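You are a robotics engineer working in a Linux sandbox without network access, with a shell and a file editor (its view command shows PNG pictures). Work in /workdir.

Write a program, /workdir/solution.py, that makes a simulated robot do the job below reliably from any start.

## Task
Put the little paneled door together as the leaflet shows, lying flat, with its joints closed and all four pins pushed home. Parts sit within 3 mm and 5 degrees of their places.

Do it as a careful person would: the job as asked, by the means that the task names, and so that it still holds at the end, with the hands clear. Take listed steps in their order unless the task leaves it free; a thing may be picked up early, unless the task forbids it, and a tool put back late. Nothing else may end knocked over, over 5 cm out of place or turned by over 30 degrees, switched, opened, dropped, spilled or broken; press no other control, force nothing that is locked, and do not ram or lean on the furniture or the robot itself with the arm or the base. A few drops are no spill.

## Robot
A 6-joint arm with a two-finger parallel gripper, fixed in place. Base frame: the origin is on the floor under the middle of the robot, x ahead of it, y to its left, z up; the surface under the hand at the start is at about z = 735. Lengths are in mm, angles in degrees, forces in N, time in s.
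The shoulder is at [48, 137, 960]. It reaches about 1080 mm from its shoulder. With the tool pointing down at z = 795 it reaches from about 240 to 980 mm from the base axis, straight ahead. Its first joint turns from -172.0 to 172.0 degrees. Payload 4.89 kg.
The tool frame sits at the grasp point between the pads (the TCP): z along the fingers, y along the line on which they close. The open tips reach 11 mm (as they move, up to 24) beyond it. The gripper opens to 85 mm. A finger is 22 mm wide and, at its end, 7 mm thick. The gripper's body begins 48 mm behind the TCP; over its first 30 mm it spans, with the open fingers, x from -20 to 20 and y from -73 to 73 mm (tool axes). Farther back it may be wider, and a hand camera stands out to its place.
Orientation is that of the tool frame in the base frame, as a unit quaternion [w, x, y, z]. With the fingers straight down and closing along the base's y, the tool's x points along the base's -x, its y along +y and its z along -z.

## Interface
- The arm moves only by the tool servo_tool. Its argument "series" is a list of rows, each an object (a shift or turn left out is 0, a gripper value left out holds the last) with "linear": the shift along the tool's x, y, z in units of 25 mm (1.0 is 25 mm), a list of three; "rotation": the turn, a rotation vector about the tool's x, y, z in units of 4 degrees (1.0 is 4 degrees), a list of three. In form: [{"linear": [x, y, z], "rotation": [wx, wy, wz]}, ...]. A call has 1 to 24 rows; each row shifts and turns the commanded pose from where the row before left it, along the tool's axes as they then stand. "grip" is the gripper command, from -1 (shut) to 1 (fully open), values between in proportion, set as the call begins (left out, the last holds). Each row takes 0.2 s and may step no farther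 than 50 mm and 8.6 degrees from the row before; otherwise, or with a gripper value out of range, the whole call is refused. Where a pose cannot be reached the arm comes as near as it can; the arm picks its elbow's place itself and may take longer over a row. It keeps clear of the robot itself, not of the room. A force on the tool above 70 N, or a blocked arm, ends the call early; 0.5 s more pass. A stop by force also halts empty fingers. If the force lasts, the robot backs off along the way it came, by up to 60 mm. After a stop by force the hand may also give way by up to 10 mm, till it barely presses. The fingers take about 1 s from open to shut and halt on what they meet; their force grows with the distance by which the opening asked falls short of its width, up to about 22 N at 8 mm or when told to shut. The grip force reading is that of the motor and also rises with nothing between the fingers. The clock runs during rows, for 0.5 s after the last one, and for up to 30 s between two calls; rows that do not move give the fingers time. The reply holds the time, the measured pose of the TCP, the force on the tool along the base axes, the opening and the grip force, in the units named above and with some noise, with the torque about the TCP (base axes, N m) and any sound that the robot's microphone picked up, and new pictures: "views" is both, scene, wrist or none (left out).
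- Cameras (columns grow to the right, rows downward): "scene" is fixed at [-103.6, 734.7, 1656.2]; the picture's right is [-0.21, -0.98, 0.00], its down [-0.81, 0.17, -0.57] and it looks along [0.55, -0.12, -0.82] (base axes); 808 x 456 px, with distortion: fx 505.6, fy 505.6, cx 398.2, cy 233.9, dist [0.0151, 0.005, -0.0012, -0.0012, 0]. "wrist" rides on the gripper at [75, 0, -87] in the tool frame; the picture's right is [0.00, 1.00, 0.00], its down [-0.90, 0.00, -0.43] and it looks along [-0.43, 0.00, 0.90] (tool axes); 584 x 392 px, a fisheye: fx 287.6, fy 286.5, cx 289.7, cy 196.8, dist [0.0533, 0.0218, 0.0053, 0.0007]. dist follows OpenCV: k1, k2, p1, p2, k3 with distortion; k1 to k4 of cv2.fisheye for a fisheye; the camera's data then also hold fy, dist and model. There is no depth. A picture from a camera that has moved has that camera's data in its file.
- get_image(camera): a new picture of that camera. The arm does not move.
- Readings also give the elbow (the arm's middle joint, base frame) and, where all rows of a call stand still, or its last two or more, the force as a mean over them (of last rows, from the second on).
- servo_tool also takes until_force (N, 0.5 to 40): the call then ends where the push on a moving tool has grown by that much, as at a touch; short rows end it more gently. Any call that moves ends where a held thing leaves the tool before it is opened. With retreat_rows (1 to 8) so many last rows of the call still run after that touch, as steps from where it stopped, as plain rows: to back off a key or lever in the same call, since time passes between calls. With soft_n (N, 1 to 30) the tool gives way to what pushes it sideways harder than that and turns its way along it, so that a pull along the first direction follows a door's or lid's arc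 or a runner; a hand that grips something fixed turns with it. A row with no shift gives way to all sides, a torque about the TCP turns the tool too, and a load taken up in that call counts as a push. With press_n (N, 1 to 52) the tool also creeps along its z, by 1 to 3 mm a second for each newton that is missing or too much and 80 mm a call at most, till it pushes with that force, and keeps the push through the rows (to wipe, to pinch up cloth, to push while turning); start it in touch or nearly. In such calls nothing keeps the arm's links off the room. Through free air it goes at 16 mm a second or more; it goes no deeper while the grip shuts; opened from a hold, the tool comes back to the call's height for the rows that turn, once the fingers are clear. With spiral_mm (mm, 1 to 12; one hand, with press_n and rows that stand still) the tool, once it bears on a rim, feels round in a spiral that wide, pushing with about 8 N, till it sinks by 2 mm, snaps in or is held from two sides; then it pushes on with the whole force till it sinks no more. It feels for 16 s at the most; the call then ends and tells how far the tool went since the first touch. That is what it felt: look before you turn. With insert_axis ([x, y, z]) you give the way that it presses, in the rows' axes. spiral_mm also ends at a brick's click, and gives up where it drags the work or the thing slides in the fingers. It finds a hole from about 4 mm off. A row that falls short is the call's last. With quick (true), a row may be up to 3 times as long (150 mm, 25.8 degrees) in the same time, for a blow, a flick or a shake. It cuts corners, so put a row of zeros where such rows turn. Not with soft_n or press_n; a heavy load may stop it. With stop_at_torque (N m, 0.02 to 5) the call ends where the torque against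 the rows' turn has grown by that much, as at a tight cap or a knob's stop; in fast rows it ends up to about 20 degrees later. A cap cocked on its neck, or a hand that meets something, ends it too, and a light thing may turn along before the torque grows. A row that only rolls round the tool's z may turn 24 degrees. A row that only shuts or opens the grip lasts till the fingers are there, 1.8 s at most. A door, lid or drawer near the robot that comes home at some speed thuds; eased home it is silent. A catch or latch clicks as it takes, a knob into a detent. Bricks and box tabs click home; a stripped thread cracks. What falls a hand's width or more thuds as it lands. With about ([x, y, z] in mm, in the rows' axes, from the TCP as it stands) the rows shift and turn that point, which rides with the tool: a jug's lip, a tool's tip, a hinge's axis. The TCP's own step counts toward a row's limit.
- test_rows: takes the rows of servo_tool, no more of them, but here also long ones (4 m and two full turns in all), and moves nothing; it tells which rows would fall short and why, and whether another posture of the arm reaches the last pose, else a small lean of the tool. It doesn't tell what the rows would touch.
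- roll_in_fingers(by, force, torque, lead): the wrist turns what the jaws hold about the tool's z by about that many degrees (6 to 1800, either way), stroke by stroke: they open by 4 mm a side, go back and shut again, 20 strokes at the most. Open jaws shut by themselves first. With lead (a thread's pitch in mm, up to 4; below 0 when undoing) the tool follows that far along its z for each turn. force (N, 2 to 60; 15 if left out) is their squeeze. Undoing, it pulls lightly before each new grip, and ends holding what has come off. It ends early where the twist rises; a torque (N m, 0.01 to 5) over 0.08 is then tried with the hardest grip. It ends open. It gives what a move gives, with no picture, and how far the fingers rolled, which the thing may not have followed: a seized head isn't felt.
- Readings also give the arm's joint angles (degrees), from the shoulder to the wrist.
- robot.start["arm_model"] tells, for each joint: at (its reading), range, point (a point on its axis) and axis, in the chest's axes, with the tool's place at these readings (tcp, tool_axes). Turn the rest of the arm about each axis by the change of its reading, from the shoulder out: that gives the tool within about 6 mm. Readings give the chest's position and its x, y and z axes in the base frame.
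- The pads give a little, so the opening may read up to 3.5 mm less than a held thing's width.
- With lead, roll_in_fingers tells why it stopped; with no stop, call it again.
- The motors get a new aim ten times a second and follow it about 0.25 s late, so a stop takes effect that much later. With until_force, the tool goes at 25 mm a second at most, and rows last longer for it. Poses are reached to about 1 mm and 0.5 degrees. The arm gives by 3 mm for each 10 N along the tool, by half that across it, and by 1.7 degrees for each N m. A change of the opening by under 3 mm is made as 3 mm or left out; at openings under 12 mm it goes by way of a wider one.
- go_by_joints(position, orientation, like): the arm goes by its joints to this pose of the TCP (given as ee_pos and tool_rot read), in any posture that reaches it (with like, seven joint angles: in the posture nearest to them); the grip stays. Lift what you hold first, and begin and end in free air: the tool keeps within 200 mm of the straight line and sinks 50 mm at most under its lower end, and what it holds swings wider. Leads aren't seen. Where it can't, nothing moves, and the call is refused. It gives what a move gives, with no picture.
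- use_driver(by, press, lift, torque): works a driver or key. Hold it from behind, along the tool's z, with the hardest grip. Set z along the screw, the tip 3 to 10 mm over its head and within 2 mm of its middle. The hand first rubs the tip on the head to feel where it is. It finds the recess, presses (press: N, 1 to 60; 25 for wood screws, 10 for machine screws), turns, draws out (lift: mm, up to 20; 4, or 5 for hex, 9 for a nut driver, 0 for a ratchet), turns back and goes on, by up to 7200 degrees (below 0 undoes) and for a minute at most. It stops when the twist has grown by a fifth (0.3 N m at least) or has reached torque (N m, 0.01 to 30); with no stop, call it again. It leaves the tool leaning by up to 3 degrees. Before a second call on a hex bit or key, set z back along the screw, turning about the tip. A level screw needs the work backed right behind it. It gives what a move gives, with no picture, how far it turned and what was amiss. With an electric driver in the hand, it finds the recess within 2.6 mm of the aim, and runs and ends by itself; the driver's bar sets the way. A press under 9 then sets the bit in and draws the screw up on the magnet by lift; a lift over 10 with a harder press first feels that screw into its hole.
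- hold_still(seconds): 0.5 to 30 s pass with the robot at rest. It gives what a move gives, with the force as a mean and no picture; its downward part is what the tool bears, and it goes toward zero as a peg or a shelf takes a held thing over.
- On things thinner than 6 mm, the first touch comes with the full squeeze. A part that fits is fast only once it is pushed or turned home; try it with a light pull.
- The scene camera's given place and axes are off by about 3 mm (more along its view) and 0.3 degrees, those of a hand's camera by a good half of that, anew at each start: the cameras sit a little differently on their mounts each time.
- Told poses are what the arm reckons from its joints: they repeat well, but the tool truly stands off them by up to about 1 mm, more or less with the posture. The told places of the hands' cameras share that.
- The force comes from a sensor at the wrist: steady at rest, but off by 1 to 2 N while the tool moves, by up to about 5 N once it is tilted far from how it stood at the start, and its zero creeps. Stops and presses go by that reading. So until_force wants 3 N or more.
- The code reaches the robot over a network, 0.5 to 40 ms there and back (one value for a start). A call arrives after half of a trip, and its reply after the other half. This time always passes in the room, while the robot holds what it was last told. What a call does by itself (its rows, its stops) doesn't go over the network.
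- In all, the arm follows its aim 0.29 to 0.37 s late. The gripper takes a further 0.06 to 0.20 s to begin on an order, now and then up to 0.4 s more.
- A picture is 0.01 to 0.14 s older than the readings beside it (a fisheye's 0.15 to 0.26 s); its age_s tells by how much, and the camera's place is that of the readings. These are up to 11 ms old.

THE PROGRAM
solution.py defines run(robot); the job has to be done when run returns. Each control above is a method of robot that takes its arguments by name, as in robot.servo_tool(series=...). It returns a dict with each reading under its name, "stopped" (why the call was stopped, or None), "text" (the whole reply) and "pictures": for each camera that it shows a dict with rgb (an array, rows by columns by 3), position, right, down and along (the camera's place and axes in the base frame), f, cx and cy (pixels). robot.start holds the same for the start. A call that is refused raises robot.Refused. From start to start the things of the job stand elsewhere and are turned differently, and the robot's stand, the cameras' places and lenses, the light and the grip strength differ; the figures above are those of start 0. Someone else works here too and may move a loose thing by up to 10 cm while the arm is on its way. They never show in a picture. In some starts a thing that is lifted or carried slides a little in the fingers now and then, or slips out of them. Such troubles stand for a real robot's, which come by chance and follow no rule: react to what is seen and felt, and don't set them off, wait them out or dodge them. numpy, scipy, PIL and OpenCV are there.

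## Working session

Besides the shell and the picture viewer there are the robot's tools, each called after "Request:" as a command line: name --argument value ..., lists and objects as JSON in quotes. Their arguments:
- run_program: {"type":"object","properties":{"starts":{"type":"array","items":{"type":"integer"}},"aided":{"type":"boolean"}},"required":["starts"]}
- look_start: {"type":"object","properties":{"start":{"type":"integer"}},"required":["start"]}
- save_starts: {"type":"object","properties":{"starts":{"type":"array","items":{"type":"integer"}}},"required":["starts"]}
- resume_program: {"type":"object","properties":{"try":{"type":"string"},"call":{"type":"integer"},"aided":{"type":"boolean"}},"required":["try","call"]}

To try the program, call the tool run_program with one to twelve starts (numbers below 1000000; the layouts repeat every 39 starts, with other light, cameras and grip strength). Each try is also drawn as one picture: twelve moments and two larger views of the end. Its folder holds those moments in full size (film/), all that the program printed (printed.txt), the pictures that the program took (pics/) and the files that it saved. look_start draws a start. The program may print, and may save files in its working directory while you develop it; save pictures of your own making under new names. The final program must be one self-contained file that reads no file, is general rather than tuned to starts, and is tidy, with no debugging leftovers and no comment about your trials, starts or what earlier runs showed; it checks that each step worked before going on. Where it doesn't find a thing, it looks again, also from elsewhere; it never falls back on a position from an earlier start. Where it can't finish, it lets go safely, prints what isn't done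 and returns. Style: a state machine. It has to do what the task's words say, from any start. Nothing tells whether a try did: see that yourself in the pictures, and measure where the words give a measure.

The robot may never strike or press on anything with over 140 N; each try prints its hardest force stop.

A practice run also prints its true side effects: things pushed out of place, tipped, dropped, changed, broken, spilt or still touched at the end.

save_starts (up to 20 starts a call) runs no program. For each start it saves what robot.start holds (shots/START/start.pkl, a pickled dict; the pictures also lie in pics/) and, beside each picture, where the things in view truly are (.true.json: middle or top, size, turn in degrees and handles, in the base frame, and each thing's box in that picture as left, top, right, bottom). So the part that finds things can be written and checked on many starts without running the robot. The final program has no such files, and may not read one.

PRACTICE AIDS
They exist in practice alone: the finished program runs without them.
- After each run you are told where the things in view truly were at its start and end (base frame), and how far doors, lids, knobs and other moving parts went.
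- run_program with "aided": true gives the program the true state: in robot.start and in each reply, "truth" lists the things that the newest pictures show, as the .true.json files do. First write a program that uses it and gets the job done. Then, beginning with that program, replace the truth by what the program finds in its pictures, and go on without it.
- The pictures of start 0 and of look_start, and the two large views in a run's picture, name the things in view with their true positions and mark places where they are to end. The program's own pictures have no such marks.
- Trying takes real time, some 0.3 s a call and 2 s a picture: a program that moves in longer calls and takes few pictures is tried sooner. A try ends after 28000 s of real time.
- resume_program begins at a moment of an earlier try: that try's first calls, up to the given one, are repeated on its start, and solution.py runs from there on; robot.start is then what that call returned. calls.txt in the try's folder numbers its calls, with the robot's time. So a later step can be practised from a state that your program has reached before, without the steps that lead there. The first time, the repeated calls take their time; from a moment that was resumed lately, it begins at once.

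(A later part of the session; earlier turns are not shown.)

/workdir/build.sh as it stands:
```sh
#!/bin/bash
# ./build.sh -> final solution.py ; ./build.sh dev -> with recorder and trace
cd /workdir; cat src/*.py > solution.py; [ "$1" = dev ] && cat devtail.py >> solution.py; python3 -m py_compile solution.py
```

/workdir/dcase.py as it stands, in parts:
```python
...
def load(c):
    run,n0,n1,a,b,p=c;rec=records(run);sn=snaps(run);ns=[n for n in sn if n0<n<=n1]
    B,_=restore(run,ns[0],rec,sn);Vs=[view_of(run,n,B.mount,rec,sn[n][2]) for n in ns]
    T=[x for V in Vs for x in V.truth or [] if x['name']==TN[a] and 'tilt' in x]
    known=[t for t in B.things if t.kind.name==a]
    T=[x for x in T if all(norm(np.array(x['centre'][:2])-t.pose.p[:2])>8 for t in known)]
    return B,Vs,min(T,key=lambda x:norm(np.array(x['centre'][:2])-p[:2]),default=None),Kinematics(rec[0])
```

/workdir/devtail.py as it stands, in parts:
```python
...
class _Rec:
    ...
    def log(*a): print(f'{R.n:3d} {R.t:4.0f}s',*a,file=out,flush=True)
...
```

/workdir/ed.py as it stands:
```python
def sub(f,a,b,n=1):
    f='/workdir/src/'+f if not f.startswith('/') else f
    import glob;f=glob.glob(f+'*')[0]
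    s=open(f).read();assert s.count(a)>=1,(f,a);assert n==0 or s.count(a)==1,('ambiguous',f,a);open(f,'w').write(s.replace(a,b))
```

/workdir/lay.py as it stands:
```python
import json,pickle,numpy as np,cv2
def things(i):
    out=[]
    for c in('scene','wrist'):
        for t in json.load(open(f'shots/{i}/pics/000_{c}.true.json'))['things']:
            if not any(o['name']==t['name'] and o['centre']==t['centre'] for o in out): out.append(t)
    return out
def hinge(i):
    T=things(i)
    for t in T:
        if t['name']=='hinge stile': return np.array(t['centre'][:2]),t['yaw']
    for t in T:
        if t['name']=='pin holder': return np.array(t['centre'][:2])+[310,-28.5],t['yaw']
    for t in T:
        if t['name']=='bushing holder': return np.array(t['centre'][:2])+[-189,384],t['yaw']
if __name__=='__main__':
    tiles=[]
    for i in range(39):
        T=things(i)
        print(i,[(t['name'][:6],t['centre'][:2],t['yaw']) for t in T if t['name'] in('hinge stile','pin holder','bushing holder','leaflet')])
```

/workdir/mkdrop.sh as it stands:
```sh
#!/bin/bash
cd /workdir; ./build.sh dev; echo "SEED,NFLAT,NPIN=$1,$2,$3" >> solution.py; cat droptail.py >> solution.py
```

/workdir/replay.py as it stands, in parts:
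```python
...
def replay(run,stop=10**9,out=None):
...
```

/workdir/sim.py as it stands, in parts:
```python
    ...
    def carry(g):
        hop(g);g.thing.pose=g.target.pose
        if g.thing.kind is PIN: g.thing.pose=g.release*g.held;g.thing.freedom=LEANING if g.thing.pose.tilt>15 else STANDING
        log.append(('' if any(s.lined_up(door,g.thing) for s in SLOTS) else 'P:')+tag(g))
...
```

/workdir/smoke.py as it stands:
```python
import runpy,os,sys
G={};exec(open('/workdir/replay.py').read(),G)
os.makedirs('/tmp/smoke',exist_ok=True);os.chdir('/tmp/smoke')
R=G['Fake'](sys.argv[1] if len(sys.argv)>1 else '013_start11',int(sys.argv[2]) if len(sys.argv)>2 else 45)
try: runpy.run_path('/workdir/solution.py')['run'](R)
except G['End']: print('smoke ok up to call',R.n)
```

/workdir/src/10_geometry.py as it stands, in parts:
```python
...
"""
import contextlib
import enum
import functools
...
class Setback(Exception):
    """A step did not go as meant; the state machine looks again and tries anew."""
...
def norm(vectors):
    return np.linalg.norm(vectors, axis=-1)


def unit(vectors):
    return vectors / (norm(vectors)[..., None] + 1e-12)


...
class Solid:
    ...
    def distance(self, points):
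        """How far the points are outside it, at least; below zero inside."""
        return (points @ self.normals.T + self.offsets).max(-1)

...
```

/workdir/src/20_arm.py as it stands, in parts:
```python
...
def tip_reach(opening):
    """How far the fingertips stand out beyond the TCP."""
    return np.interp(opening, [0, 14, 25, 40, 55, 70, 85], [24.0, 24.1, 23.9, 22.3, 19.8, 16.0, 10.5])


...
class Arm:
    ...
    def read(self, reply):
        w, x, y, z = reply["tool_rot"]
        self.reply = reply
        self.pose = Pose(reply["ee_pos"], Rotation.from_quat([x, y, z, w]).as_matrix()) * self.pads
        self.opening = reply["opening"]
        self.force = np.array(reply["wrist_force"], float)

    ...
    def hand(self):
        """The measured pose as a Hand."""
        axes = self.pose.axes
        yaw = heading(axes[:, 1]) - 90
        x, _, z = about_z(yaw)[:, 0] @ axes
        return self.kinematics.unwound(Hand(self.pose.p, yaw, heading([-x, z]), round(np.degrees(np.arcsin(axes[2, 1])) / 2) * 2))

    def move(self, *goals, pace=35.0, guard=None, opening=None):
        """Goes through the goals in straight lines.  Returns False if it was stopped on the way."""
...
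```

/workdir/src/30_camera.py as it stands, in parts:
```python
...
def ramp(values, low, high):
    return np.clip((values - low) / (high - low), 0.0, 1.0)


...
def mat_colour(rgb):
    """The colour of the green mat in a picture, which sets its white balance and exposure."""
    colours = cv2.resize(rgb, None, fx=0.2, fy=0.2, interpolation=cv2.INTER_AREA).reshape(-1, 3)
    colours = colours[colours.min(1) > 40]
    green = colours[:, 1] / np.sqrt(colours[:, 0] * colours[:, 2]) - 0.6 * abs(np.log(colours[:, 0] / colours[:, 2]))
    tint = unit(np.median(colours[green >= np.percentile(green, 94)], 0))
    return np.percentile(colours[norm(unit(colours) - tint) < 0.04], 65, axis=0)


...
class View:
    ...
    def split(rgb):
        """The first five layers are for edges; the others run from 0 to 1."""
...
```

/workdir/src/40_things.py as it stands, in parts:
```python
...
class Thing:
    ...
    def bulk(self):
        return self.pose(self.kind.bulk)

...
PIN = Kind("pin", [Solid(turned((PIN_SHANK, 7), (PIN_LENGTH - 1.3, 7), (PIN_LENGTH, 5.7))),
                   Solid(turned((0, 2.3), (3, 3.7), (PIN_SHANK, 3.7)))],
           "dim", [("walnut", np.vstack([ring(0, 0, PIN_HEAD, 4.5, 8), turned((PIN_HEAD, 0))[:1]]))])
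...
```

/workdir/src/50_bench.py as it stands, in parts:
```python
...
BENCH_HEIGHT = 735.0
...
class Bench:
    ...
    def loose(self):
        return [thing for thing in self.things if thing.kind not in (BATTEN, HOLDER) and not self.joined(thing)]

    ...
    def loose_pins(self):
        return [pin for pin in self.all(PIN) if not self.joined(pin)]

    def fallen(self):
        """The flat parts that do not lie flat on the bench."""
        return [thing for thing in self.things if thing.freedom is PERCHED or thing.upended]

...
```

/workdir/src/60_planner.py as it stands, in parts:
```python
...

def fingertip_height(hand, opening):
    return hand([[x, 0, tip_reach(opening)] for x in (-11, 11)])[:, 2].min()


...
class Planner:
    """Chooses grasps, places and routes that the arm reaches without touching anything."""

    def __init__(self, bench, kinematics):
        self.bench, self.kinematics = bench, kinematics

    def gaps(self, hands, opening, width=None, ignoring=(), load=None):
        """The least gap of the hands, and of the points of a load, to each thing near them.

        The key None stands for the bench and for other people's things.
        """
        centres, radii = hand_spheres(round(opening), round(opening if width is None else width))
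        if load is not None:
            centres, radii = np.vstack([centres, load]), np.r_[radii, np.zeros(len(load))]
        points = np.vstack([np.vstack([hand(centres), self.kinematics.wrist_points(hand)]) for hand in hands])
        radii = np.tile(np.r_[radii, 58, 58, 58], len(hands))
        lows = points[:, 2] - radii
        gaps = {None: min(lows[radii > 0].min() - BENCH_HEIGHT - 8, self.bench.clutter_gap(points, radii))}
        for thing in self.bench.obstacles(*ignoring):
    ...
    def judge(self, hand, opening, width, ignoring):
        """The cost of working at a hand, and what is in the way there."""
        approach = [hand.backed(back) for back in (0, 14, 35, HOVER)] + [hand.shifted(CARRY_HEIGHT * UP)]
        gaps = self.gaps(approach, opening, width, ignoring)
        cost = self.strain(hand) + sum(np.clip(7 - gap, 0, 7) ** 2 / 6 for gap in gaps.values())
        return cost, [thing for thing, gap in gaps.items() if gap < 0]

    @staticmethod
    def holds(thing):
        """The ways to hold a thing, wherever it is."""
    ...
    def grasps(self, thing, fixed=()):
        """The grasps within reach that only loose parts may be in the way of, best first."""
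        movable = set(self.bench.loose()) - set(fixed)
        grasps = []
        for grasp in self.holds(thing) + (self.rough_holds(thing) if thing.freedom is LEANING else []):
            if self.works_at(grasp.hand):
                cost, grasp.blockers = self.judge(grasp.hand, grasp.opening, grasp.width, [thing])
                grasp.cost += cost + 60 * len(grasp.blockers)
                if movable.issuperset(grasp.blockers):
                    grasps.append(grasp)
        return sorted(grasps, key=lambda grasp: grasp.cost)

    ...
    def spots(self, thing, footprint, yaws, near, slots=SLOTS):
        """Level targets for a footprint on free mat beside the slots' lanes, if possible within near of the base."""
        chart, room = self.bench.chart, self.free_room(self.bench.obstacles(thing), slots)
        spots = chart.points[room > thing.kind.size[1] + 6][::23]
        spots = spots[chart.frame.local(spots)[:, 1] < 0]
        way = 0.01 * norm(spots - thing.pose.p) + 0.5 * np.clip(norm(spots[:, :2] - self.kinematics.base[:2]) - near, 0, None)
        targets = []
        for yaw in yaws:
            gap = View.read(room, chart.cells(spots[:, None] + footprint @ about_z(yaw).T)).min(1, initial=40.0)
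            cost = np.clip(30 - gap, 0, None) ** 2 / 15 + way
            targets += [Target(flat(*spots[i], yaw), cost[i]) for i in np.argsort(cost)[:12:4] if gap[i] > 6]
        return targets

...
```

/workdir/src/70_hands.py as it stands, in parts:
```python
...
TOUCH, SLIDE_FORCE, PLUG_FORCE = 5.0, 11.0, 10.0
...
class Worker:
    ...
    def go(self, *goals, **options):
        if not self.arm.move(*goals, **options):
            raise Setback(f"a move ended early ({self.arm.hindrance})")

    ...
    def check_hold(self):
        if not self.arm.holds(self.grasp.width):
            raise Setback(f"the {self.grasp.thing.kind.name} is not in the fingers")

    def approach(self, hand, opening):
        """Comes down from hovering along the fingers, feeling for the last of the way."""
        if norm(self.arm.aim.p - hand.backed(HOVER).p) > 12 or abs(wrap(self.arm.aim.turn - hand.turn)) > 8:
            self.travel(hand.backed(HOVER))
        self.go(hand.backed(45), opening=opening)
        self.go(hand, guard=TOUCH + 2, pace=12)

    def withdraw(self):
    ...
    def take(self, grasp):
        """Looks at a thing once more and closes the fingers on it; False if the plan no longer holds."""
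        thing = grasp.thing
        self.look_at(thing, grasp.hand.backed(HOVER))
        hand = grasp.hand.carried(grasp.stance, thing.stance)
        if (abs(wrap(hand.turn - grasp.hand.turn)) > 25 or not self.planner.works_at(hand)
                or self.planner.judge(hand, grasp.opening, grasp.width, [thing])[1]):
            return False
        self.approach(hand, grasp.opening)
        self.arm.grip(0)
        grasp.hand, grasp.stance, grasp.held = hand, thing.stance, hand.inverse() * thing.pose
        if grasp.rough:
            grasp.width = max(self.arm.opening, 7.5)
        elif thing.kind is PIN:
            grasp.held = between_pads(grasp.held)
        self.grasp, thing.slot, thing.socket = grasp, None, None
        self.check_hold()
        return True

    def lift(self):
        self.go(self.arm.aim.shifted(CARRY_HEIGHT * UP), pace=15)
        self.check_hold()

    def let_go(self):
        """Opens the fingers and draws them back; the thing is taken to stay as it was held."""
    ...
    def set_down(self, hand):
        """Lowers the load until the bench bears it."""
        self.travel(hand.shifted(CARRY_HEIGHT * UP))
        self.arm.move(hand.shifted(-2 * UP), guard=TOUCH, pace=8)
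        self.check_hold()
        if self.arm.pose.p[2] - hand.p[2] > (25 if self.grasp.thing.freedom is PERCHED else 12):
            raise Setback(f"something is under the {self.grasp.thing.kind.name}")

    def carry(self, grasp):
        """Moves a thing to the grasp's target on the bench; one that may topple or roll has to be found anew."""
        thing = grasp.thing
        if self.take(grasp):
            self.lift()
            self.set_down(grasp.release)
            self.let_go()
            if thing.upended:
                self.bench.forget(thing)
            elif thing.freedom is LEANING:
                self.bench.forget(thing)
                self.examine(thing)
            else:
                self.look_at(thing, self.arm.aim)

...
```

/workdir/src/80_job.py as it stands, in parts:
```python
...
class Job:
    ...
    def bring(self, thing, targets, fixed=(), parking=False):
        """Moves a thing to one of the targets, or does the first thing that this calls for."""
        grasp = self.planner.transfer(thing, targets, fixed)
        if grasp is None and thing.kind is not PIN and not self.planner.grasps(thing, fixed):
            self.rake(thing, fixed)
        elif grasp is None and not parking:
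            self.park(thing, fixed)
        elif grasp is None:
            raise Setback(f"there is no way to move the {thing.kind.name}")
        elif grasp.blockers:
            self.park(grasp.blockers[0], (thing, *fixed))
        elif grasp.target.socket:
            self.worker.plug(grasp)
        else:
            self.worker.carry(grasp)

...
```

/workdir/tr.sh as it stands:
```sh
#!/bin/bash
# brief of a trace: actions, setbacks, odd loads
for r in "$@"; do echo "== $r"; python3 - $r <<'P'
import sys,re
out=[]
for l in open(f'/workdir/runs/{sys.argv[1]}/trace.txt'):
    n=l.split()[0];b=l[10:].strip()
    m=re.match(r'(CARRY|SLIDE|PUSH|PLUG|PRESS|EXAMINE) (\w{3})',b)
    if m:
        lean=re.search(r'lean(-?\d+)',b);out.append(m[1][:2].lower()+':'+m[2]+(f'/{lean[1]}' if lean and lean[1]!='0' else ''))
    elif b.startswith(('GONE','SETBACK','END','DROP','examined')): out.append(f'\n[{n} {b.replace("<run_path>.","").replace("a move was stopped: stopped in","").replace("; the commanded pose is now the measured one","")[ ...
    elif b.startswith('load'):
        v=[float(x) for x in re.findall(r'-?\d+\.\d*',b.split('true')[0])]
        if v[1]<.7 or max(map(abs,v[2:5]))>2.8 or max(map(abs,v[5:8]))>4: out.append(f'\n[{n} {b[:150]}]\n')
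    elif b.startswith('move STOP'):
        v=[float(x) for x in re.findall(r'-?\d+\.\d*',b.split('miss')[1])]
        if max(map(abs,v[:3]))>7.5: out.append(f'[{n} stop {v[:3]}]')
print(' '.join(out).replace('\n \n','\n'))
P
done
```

View /workdir/v/a.png

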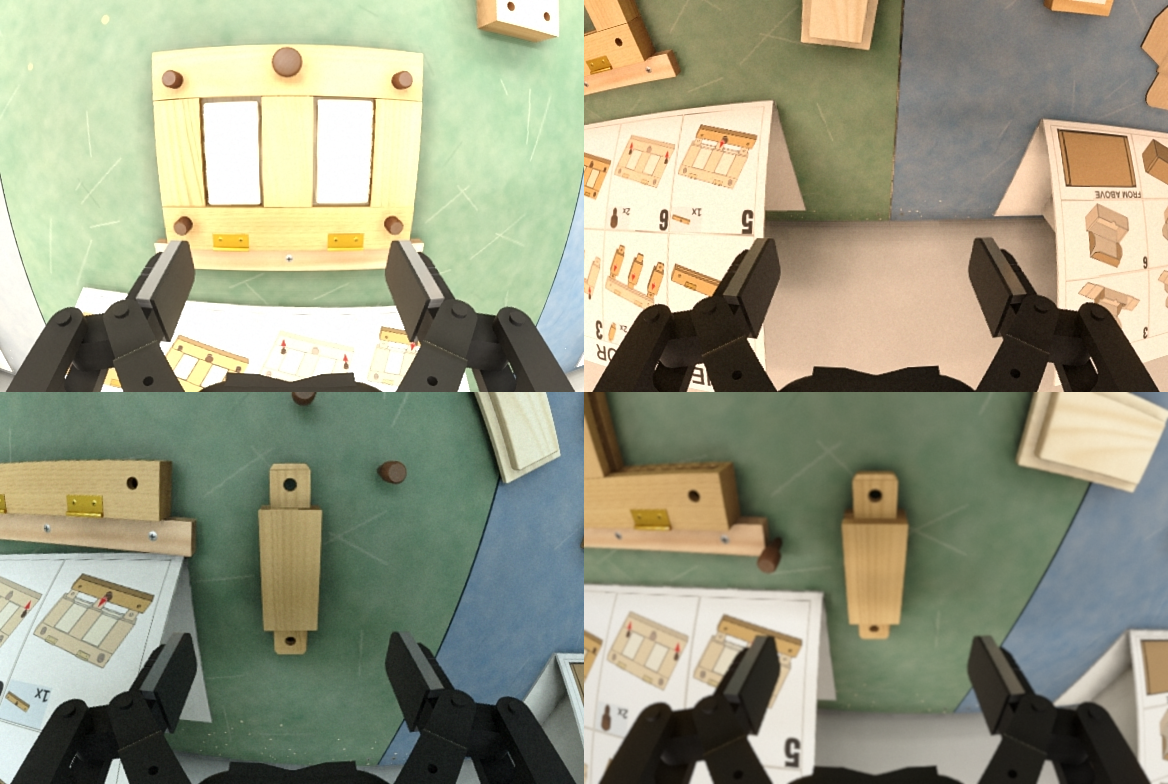

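```bash
cd /workdir; export OMP_NUM_THREADS=1 OPENBLAS_NUM_THREADS=1; cat > h3.py <<'E'
exec(open('dev.py').read())
def mc2(colours,k,top):
    colours = colours[(colours.min(1) > 40) & (colours[:,0] < top)]
    green = colours[:, 1] / np.sqrt(colours[:, 0] * colours[:, 2]) - k * abs(np.log(colours[:, 0] / colours[:, 2]))
    tint = unit(np.median(colours[green >= np.percentile(green, 94)], 0))
    c=colours[norm(unit(colours) - tint) < 0.04]
    return np.percentile(c, 65, axis=0) if len(c) else np.ones(3)
V=[(.6,256),(.6,245),(.45,245),(.3,245),(.3,235),(.2,245)]
out={}
ds=sorted(glob.glob('runs/0[123]*'))+sorted(glob.glob('shots/*'))
for d in ds[int(sys.argv[1])::2]:
  for cam in ('wrist','scene'):
    fs=sorted(glob.glob(d+f'/pics/*_{cam}.png'));r=[]
    for f in fs:
        im=cv2.imread(f)[...,::-1].astype(np.float32);c=cv2.resize(im, None, fx=0.2, fy=0.2, interpolation=cv2.INTER_AREA).reshape(-1, 3)
        r.append([mc2(c,*v) for v in V])
    if r: out[d,cam]=(fs,np.array(r))
pickle.dump(out,open(f'/tmp/mc{sys.argv[1]}.pkl','wb'))
E
python3 h3.py 0 & python3 h3.py 1; wait; cat > h4.py <<'E'
import pickle,numpy as np
o={**pickle.load(open('/tmp/mc0.pkl','rb')),**pickle.load(open('/tmp/mc1.pkl','rb'))}
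u=lambda x:x/np.linalg.norm(x,axis=-1,keepdims=True)
for cam in ('wrist','scene'):
  tot=0;bad=0;dif=0;ms=[]
  for d in sorted(o):
    if d[1]!=cam: continue
    fs,r=o[d];m=np.median(r.reshape(-1,3),0);ms.append(m)
    e=(np.linalg.norm(u(r)-u(m),axis=2)>.03)|(abs(np.log(r[...,1]/m[1]))>.45)
    tot+=len(r);bad=bad+e.sum(0);dif=dif+(abs(np.log(r/r[:,:1])).max(2)>.03).sum(0)
    if e.any(): print(d,len(r),m.round(),e.sum(0),[(fs[i].split('/')[-1][:3],r[i,3].round().astype(int).tolist()) for i in np.where(e[:,3])[0][:3]])
  ms=np.array(ms);print(cam,tot,bad,dif,np.percentile(np.log(ms[:,0]/ms[:,2]),[0,5,50,95,100]).round(2),np.percentile(ms[:,1]/np.sqrt(ms[:,0]*ms[:,2]),[0,5,50,95,100]).round(2))
E
python3 h4.py
```

```text
('runs/010_start17', 'wrist') 8 [138. 158. 131.] [0 0 0 0 1 1] []
('runs/012_start7', 'wrist') 83 [150. 170. 139.] [0 0 0 0 0 1] []
('runs/013_start11', 'wrist') 87 [130. 157. 135.] [0 0 0 0 0 1] []
('runs/015_start22', 'wrist') 85 [145. 160. 121.] [0 0 0 0 0 4] []
('runs/015_start37', 'wrist') 38 [149. 166. 135.] [0 0 0 0 0 1] []
('runs/016_start6', 'wrist') 67 [153. 170. 137.] [0 0 0 0 0 1] []
('runs/017_start12', 'wrist') 38 [147. 164. 131.] [0 0 0 0 0 1] []
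('runs/017_start17', 'wrist') 70 [128. 149. 123.] [0 0 0 0 0 4] []
('runs/017_start9', 'wrist') 54 [144. 165. 133.] [0 0 0 0 0 1] []
('runs/018_start2', 'wrist') 109 [133. 157. 127.] [0 0 0 0 0 1] []
('runs/018_start3', 'wrist') 61 [143. 155. 122.] [0 0 0 0 0 1] []
('runs/018_start5', 'wrist') 70 [137. 159. 131.] [0 0 0 0 1 2] []
('runs/019_start2', 'wrist') 168 [126. 149. 121.] [0 0 0 1 2 2] [('064', [88, 102, 78])]
('runs/019_start3', 'wrist') 137 [144. 155. 122.] [0 0 0 0 0 5] []
('runs/019_start5', 'wrist') 194 [129. 149. 123.] [0 0 0 0 3 7] []
('runs/020_start15', 'wrist') 111 [157. 167. 130.] [0 0 0 0 0 3] []
('runs/020_start16', 'wrist') 63 [135. 148. 117.] [0 0 0 1 0 3] [('160', [106, 114, 84])]
('runs/020_start18', 'wrist') 57 [139. 154. 127.] [0 0 0 0 0 1] []
('runs/020_start19', 'wrist') 65 [141. 155. 125.] [0 0 0 0 0 1] []
('runs/020_start20', 'wrist') 120 [152. 155. 116.] [0 0 0 1 1 1] [('296', [104, 109, 74])]
('runs/020_start21', 'wrist') 138 [158. 167. 126.] [0 0 0 0 0 1] []
('runs/020_start25', 'wrist') 114 [138. 157. 130.] [0 0 0 0 0 2] []
('runs/021_start25', 'wrist') 80 [140. 160. 133.] [0 0 0 0 0 1] []
('runs/022_start2', 'wrist') 68 [138. 161. 131.] [0 0 1 1 1 1] [('077', [89, 105, 77])]
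('runs/023_start2', 'wrist') 105 [136. 160. 129.] [0 0 0 1 2 6] [('087', [91, 107, 79])]
('runs/024_start2', 'wrist') 266 [142. 165. 135.] [ 0  0  1  1  1 17] [('087', [90, 105, 79])]
('runs/025_start2', 'wrist') 71 [140. 164. 134.] [0 0 0 1 1 4] [('087', [91, 107, 79])]
('runs/026_start26', 'wrist') 79 [144. 160. 121.] [0 0 0 0 0 2] []
('runs/026_start27', 'wrist') 67 [135. 158. 127.] [0 0 0 0 0 3] []
('runs/026_start30', 'wrist') 60 [136. 152. 121.] [0 0 0 0 0 2] []
('runs/026_start33', 'wrist') 93 [133. 152. 128.] [0 0 0 1 1 0] [('222', [74, 88, 65])]
('runs/026_start35', 'wrist') 91 [133. 160. 128.] [0 0 0 0 0 1] []
('runs/027_start46', 'wrist') 52 [145. 163. 139.] [0 0 0 0 0 2] []
('runs/027_start49', 'wrist') 58 [147. 169. 136.] [0 0 0 0 2 5] []
('runs/027_start60', 'wrist') 93 [161. 158. 120.] [3 1 0 0 0 1] []
('runs/027_start74', 'wrist') 58 [150. 166. 129.] [0 0 0 0 0 1] []
('runs/028_start39', 'wrist') 58 [134. 159. 132.] [0 0 0 1 0 3] [('139', [93, 110, 85])]
('runs/028_start42', 'wrist') 69 [133. 138. 102.] [0 0 0 0 0 1] []
('runs/028_start44', 'wrist') 67 [150. 166. 128.] [0 0 0 0 2 5] []
('runs/028_start47', 'wrist') 55 [148. 171. 141.] [0 0 0 1 1 4] [('153', [71, 78, 54])]
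('runs/028_start48', 'wrist') 76 [157. 174. 143.] [0 0 0 0 0 1] []
('runs/028_start51', 'wrist') 244 [151. 171. 139.] [0 0 0 0 0 1] []
('runs/028_start53', 'wrist') 54 [151. 170. 137.] [0 0 0 0 2 3] []
('runs/028_start55', 'wrist') 74 [137. 148. 114.] [0 0 0 0 0 3] []
('runs/028_start57', 'wrist') 77 [130. 156. 129.] [0 0 0 0 0 1] []
('runs/028_start58', 'wrist') 65 [127. 158. 134.] [0 0 0 0 0 1] []
('runs/029_start51', 'wrist') 799 [150. 172. 139.] [0 0 0 0 1 8] []
('runs/030_start51', 'wrist') 865 [149. 170. 137.] [ 0  0  0  2  5 13] [('770', [98, 111, 81]), ('849', [102, 115, 87])]
('runs/032_start51', 'wrist') 81 [156. 177. 144.] [0 0 0 0 1 1] []
('runs/034_start51', 'wrist') 28 [158. 179. 145.] [0 0 0 1 0 1] [('411', [92, 105, 75])]
('runs/035_start101', 'wrist') 87 [154. 175. 147.] [0 0 0 1 0 4] [('147', [107, 124, 96])]
('runs/035_start104', 'wrist') 112 [137. 151. 123.] [0 0 0 0 0 2] []
('runs/035_start109', 'wrist') 99 [151. 177. 150.] [0 0 0 0 0 7] []
('runs/035_start126', 'wrist') 69 [139. 151. 121.] [0 0 0 0 0 1] []
('runs/036_start137', 'wrist') 104 [140. 161. 134.] [0 0 0 0 0 1] []
('runs/036_start142', 'wrist') 214 [159. 154. 111.] [20  1  0  0  0  0] []
('runs/036_start148', 'wrist') 114 [146. 161. 130.] [0 0 0 0 0 4] []
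wrist 9830 [ 23   2   2  14  28 156] [  0  30  55 159 193 710] [-0.07 -0.02  0.09  0.19  0.36] [1.13 1.16 1.18 1.21 1.23]
scene 230 [0 0 0 0 0 0] [0 0 0 0 0 0] [-0.08 -0.01  0.09  0.18  0.22] [1.17 1.18 1.21 1.24 1.25]
```

```bash
cd /workdir; export OMP_NUM_THREADS=1 OPENBLAS_NUM_THREADS=1; python3 - <<'E'
s=open('h3.py').read()
s=s.replace("def mc2(colours,k,top):","def mc2(colours,k,top,pen=0):").replace("    tint =","    green=green-pen*(colours[:, 1] / np.sqrt(colours[:, 0] * colours[:, 2])<1.08)\n    tint =")
s=s.replace("V=[(.6,256),(.6,245),(.45,245),(.3,245),(.3,235),(.2,245)]","V=[(.6,256),(.6,245),(.6,245,.1),(.6,245,.15),(.55,245,.15),(.6,240,.15)]")
open('h3.py','w').write(s)
E
python3 h3.py 0 & python3 h3.py 1; wait; python3 h4.py
```

```text
('runs/022_start2', 'wrist') 68 [138. 161. 132.] [0 0 0 0 1 0] []
('runs/027_start60', 'wrist') 93 [161. 158. 120.] [3 1 0 0 0 0] []
('runs/036_start142', 'wrist') 214 [159. 155. 111.] [20  1  0  0  0  0] []
wrist 9830 [23  2  0  0  1  0] [ 0 30 30 30 41 35] [-0.07 -0.02  0.09  0.19  0.36] [1.13 1.16 1.18 1.21 1.23]
scene 230 [0 0 0 0 0 0] [0 0 0 0 0 0] [-0.08 -0.01  0.09  0.18  0.22] [1.17 1.18 1.21 1.24 1.25]
```

```bash
cd /workdir; export OMP_NUM_THREADS=1 OPENBLAS_NUM_THREADS=1; cat > /tmp/e.py <<'E'
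exec(open('ed.py').read())
sub('30','''    colours = colours[colours.min(1) > 40]
    green = colours[:, 1] / np.sqrt(colours[:, 0] * colours[:, 2]) - 0.6 * abs(np.log(colours[:, 0] / colours[:, 2]))
    tint = unit(np.median(colours[green >= np.percentile(green, 94)], 0))
''','''    colours = colours[(colours.min(1) > 40) & (colours[:, 0] < 245)]
    red, green, blue = colours.T
    greenness = green / np.sqrt(red * blue)
    score = greenness - 0.15 * (greenness < 1.08) - 0.6 * abs(np.log(red / blue))
    tint = unit(np.median(colours[score >= np.percentile(score, 94)], 0))
''')
sub('60','''def fingertip_height(hand, opening):
''','''def fingertips(hand, opening):
    return hand([[0, side * opening / 2, tip_reach(opening)] for side in (-1, 1)])


def fingertip_height(hand, opening):
''')
sub('60','''    """Chooses grasps, places and routes that the arm reaches without touching anything."""

    def __init__(self, bench, kinematics):
        self.bench, self.kinematics = bench, kinematics
''','''    """Chooses grasps, places and routes that the arm reaches without touching anything.

    So that nothing is tried over and over, it shuns the snags, where fingertips have failed, and
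    the spots at which a kind of thing has been parked before.
    """

    def __init__(self, bench, kinematics):
        self.bench, self.kinematics = bench, kinematics
        self.snags, self.parked = [], collections.defaultdict(list)
''')
sub('10','''import contextlib
''','''import collections
import contextlib
''')
sub('60','''        return cost, [thing for thing, gap in gaps.items() if gap < 0]
''','''        cost += sum(20 * ramp(norm(fingertips(hand, opening) - snag).min(), 28, 5) for snag in self.snags)
        return cost, [thing for thing, gap in gaps.items() if gap < 0]
''')
sub('60','''        targets = []
        for yaw in yaws:
''','''        way += sum(25 * ramp(norm(spots - spot), 110, 20) for spot in self.parked[thing.kind])
        targets = []
        for yaw in yaws:
''')
sub('70','''        self.go(hand, guard=TOUCH + 2, pace=12)
''','''        if not self.arm.move(hand, guard=TOUCH + 2, pace=12):
            self.planner.snags.extend(fingertips(hand, opening))
            raise Setback("the fingers meet something on their way down")
''')
sub('70','''        self.grasp, thing.slot, thing.socket = grasp, None, None
        self.check_hold()
''','''        self.grasp, thing.slot, thing.socket = grasp, None, None
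        if not self.arm.holds(grasp.width):
            self.planner.snags.extend(fingertips(hand, grasp.opening))
            raise Setback(f"the fingers do not get hold of the {thing.kind.name}")
''')
sub('70','''    def carry(self, grasp):
        """Moves a thing to the grasp's target on the bench; one that may topple or roll has to be found anew."""
        thing = grasp.thing
        if self.take(grasp):
            self.lift()
            self.set_down(grasp.release)
            self.let_go()
''','''    def carry(self, grasp, parking):
        """Moves a thing to the grasp's target on the bench; one that may topple or roll has to be found anew."""
        thing = grasp.thing
        if self.take(grasp):
            self.lift()
            self.set_down(grasp.release)
            self.let_go()
            if parking:
                self.planner.parked[thing.kind].append(grasp.target.pose.p)
''')
sub('80','''self.worker.carry(grasp)''','''self.worker.carry(grasp, parking)''')
E
python3 /tmp/e.py; ./mkdrop.sh 12 2 1;  grep -n "way = 0.01" -B4 -A9 src/60_planner.py; grep -n "ca:\|carry" sim.py simpin.py | head; cat runs/036_start153/calls.txt | sed -n 84,87p; python3 smoke.py 026_start28 30 | tail -1
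```

```text
229-        """Level targets for a footprint on free mat beside the slots' lanes, if possible within near of the base."""
230-        chart, room = self.bench.chart, self.free_room(self.bench.obstacles(thing), slots)
231-        spots = chart.points[room > thing.kind.size[1] + 6][::23]
232-        spots = spots[chart.frame.local(spots)[:, 1] < 0]
233:        way = 0.01 * norm(spots - thing.pose.p) + 0.5 * np.clip(norm(spots[:, :2] - self.kinematics.base[:2]) - near, 0, None)
234-        way += sum(25 * ramp(norm(spots - spot), 110, 20) for spot in self.parked[thing.kind])
235-        targets = []
236-        for yaw in yaws:
237-            gap = View.read(room, chart.cells(spots[:, None] + footprint @ about_z(yaw).T)).min(1, initial=40.0)
238-            cost = np.clip(30 - gap, 0, None) ** 2 / 15 + way
239-            targets += [Target(flat(*spots[i], yaw), cost[i]) for i in np.argsort(cost)[:12:4] if gap[i] > 6]
240-        return targets
241-
242-    def parking(self, thing):
sim.py:42:    def carry(g):
sim.py:57:    W.carry,W.slide,W.push,W.plug,W.press=carry,slide,push,plug,press
84 213.9 s servo_tool
85 218.0 s servo_tool
86 219.8 s servo_tool
87 222.0 s servo_tool
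smoke ok up to call 19
```

```bash
cd /workdir; export OMP_NUM_THREADS=1 OPENBLAS_NUM_THREADS=1; sed -i 's/def carry(g):/def carry(g,parking=False):/' sim.py; ./build.sh dev; python3 smoke.py 026_start28 30 | tail -3
```

```text
While fitting the three rails: a move ended early (the arm fell short).
DIVERGED at 19
smoke ok up to call 19
```

Request:
resume_program --try "036_start153" --call 84

```text
start 153: the program ran to its end; ended at 938 s after 342 calls; force stops 0; side effects: none; picture: runs/037_start153/film.png
truly, at the start (base frame, mm): knob stile middle [380.0, 413.0, 756.0], turned 116.0 degrees; drilled end rail middle [431.0, 697.0, 746.0], turned -67.0 degrees; drilled end rail middle [728.0, 313.0, 746.0], turned 33.0 degrees; double-grooved rail middle [589.0, 364.0, 746.0], turned -39.0 degrees; raised panel middle [281.0, 750.0, 746.0], turned 139.0 degrees; raised panel middle [528.0, 455.0, 746.0], turned 72.0 degrees; walnut pin middle [176.0, 653.0, 751.0], turned 20.0 degrees; walnut pin middle [485.0, 872.0, 751.0], turned -2.0 degrees; walnut pin middle [450.0, 573.0, 751.0], turned -159.0 degrees; walnut pin middle [223.0, 661.0, 751.0], turned -96.0 degrees; pin holder middle [268.0, 604.0, 750.0], turned -51.0 degrees
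truly, at the end (base frame, mm): knob stile middle [477.0, 495.0, 756.0], turned 129.0 degrees; drilled end rail middle [472.0, 606.0, 746.0], turned -51.0 degrees; drilled end rail middle [584.0, 465.0, 746.0], turned 129.0 degrees; double-grooved rail middle [528.0, 535.0, 746.0], turned -51.0 degrees; raised panel middle [500.0, 570.0, 746.0], turned 129.0 degrees; raised panel middle [556.0, 501.0, 746.0], turned 129.0 degrees; walnut pin middle [537.0, 428.0, 753.0], turned -16.0 degrees; walnut pin middle [631.0, 502.0, 753.0], turned -8.0 degrees; walnut pin middle [519.0, 643.0, 753.0], turned -159.0 degrees; walnut pin middle [425.0, 568.0, 753.0], turned -148.0 degrees; hinge stile middle [579.0, 576.0, 746.0], turned -51.0 degrees; pin holder middle [268.0, 604.0, 750.0], turned -52.0 degrees; leaflet middle [715.0, 722.0, 868.0], turned -53.0 degrees
truly, parts that move: brown mailer right inner wall turns from 90 (shut) to 0 (open) degrees: -0 at the start, -0 to -0 on the way, -0 at the end; brown mailer right wall top turns from 90 (shut) to 0 (open) degrees: -0 at the start, -0 to -0 on the way, -0 at the end; brown mailer right outer wall turns from 90 (shut) to 0 (open) degrees: -0 at the start, -0 to -0 on the way, -0 at the end; brown mailer right lid wing turns from 90 (shut) to 0 (open) degrees: 0 at the start, 0 to 0 on the way, 0 at the end; brown mailer right front ear turns from 90 (shut) to 0 (open) degrees: -0 at the start, -0 to -0 on the way, -0 at the end
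While laying a fallen part flat: the panel is not where it was.
While fitting the three rails: the pin is not where it was.
The door is put together.
```

Request:
resume_program --try "036_start142" --call 251

```text
start 142: the program ran to its end; ended at 1089 s after 238 calls; force stops 0; side effects: none; picture: runs/038_start142/film.png
truly, at the start (base frame, mm): knob stile middle [567.0, 404.0, 756.0], turned -136.0 degrees; drilled end rail middle [478.0, 556.0, 746.0], turned -51.0 degrees; drilled end rail middle [818.0, 274.0, 746.0], turned 126.0 degrees; double-grooved rail middle [762.0, 370.0, 746.0], turned -22.0 degrees; raised panel middle [446.0, 804.0, 746.0], turned -61.0 degrees; raised panel middle [588.0, 267.0, 746.0], turned 3.0 degrees; walnut pin middle [463.0, 716.0, 751.0], turned -107.0 degrees; walnut pin middle [344.0, 726.0, 751.0], turned -78.0 degrees; walnut pin middle [237.0, 623.0, 751.0], turned -108.0 degrees; walnut pin middle [351.0, 475.0, 751.0], turned 66.0 degrees; pin holder middle [339.0, 604.0, 750.0], turned -51.0 degrees
truly, at the end (base frame, mm): knob stile middle [548.0, 494.0, 756.0], turned 129.0 degrees; drilled end rail middle [543.0, 605.0, 746.0], turned -51.0 degrees; drilled end rail middle [655.0, 464.0, 746.0], turned 129.0 degrees; double-grooved rail middle [599.0, 535.0, 746.0], turned -51.0 degrees; raised panel middle [572.0, 570.0, 746.0], turned -52.0 degrees; raised panel middle [627.0, 500.0, 746.0], turned -52.0 degrees; walnut pin middle [702.0, 502.0, 753.0], turned 162.0 degrees; walnut pin middle [590.0, 643.0, 753.0], turned -100.0 degrees; walnut pin middle [609.0, 427.0, 753.0], turned -130.0 degrees; walnut pin middle [496.0, 568.0, 753.0], turned 59.0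 degrees; hinge stile middle [650.0, 575.0, 746.0], turned -51.0 degrees; pin holder middle [339.0, 604.0, 750.0], turned -51.0 degrees; leaflet middle [785.0, 705.0, 868.0], turned -51.0 degrees
truly, parts that move: brown mailer right inner wall turns from 90 (shut) to 0 (open) degrees: -0 at the start, -0 to -0 on the way, -0 at the end; brown mailer right wall top turns from 90 (shut) to 0 (open) degrees: -0 at the start, -0 to -0 on the way, -0 at the end; brown mailer right outer wall turns from 90 (shut) to 0 (open) degrees: -0 at the start, -0 to -0 on the way, -0 at the end; brown mailer right lid wing turns from 90 (shut) to 0 (open) degrees: 0 at the start, 0 to 0 on the way, 0 at the end; brown mailer right back ear turns from 90 (shut) to 0 (open) degrees: 0 at the start, 0 to 0 on the way, 0 at the end; brown mailer right front ear turns from 90 (shut) to 0 (open) degrees: -0 at the start, -0 to -0 on the way, -0 at the end
The door is put together.
```

```bash
cd /workdir; ./tr.sh 037_start153 038_start142
```

```text
== 037_start153
ex:end 
[24 examined]
 ex:end 
[31 examined]
 ex:pan 
[38 examined panel(395.4,-38.4,65.0d,PERCHED z20 t30) L0.85]
 ex:pin 
[45 examined pin(192.9,-135.4,z22.0,t0) L1.00]
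 ca:pan/-8 [53 stop [-0.0, 0.5, 17.0]] 
[57 SETBACK the panel is not where it was @ ['bring', 'carry', 'look_at', 'look']]
 ca:mid 
[86 GONE pin(192.9,-135.0,z21.0,t0) L0.00]
[86 SETBACK the pin is not where it was @ ['bring', 'carry', 'look_at', 'look']]
 ex:pin 
[107 examined pin(17.1,-120.5,z22.0,t0) L1.00]
 pl:pin sl:mid ca:end sl:end pl:pin/16 pr:pin [176 stop [-0.3, 0.1, 9.2]] pl:pin pr:pin ca:kno ca:pan sl:pan pu:pan/8 ca:pan sl:pan pu:pan/8 ca:kno sl:kno pl:pin pr:pin [313 stop [0.0, 0.7, 9.1]] pl:pin pr:pin [336 stop [-0.4, 0.6, 9.2]] 
[342 END cpu 113]

== 038_start142
ex:pin 
[24 examined pin(398.8,-69.6,z7.0,t90) L0.67]
 ca:kno ca:kno pl:pin/-40 pr:pin pl:pin pr:pin ca:pan sl:pan pu:pan/8 ca:pan sl:pan pu:pan/8 ca:kno sl:kno pl:pin pr:pin [211 stop [0.1, 0.6, 9.1]] pl:pin pr:pin [232 stop [-0.5, 0.3, 9.2]] 
[238 END cpu 54]
```

```bash
cd /workdir; export OMP_NUM_THREADS=1 OPENBLAS_NUM_THREADS=1; cat > /tmp/e.py <<'E'
exec(open('ed.py').read())
sub('50','''    def fallen(self):
''','''    def riders(self, thing):
        """The loose pins that rest on top of a flat part."""
        return [pin for pin in self.loose_pins() if thing.kind is not PIN
                and pin.bulk[:, 2].min() > BENCH_HEIGHT + 10 and thing.distance(pin.bulk).min() < 3]

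    def fallen(self):
''')
sub('60','''        movable = set(self.bench.loose()) - set(fixed)
        grasps = []
''','''        movable, riders = set(self.bench.loose()) - set(fixed), self.bench.riders(thing)
        grasps = []
''')
sub('60','''                cost, grasp.blockers = self.judge(grasp.hand, grasp.opening, grasp.width, [thing])
''','''                cost, in_way = self.judge(grasp.hand, grasp.opening, grasp.width, [thing] + riders)
                grasp.blockers = riders + in_way
''')
E
python3 /tmp/e.py; ./build.sh dev; cat smoke.py; cat > h6.py <<'E'
exec(open('replay.py').read())
o=io.StringIO();replay(sys.argv[1],int(sys.argv[2]),o);print(o.getvalue())
E
python3 h6.py 026_start28 19 | tail -8; sed -n 12,17p runs/026_start28/trace.txt; python3 smoke.py 035_start113 30
```

```text
import runpy,os,sys
G={};exec(open('/workdir/replay.py').read(),G)
os.makedirs('/tmp/smoke',exist_ok=True);os.chdir('/tmp/smoke')
R=G['Fake'](sys.argv[1] if len(sys.argv)>1 else '013_start11',int(sys.argv[2]) if len(sys.argv)>2 else 45)
try: runpy.run_path('/workdir/solution.py')['run'](R)
except G['End']: print('smoke ok up to call',R.n)
 17   31s       pin(-200.8,-297.5,z0.0,t0) L1.00 
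 17   31s       pin(-305.8,-241.4,z0.0,t0) L0.99 
 17   31s       pin(118.1,-57.3,z0.0,t0) L0.99 
 17   31s       pin(-351.7,-40.3,z0.0,t0) L0.99 
 17   31s CARRY knob stile(-27.8,-199.9,154.2d) L1.00 turn79 lean0 op42 cost0 -> (-24,-290)
 18   57s     move STOP None miss [-0.7 -0.8  0.4] F [1. 0. 0.] op85.2
 18   57s SETBACK Setback: a move ended early (the arm fell short) @ ['look_at', 'look', 'travel', 'go']

 17   31s       pin(-305.8,-241.4,z0.0,t0) L0.99 
 17   31s       pin(118.1,-57.4,z0.0,t0) L0.99 
 17   31s       pin(-351.7,-40.3,z0.0,t0) L0.99 
 17   31s CARRY knob stile(-27.8,-199.9,154.2d) L1.00 turn94 lean0 op42 cost0 -> (-20,-290)
 19   58s   look knob stile(-27.9,-199.7,154.2d) L1.00
 21   62s     move ok miss [-0.4 -0.1  0.6] F [-0. -0.  0.] op41.9
smoke ok up to call 30
```

```bash
cd /workdir; export OMP_NUM_THREADS=1 OPENBLAS_NUM_THREADS=1; ./build.sh; awk 'length>128{print FILENAME": "FNR": "length}' src/*.py; python3 - <<'E'
import ast,re
s=open('/workdir/solution.py').read();t=ast.parse(s)
names=[n.name for n in ast.walk(t) if isinstance(n,(ast.FunctionDef,ast.ClassDef))]+[n.id for a in t.body if isinstance(a,ast.Assign) for n in ast.walk(a) if isinstance(n,ast.Name) and isinstance(n.ctx,ast.Store)]
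print([n for n in set(names) if len(re.findall(r'\b'+n+r'\b',s))<2])
print(len(s.split('\n')), re.findall(r'open\(|pickle|truth|TODO|debug',s))
E
python3 -m pyflakes solution.py 2>&1 | head; python3 smoke.py 035_start113 30; cp -r src src_bak_039
```

```text
src/20_arm.py: 115: 130
src/40_things.py: 95: 130
src/40_things.py: 119: 130
['__call__', '__mul__']
2268 []
python3.13: No module named pyflakes
smoke ok up to call 30
```

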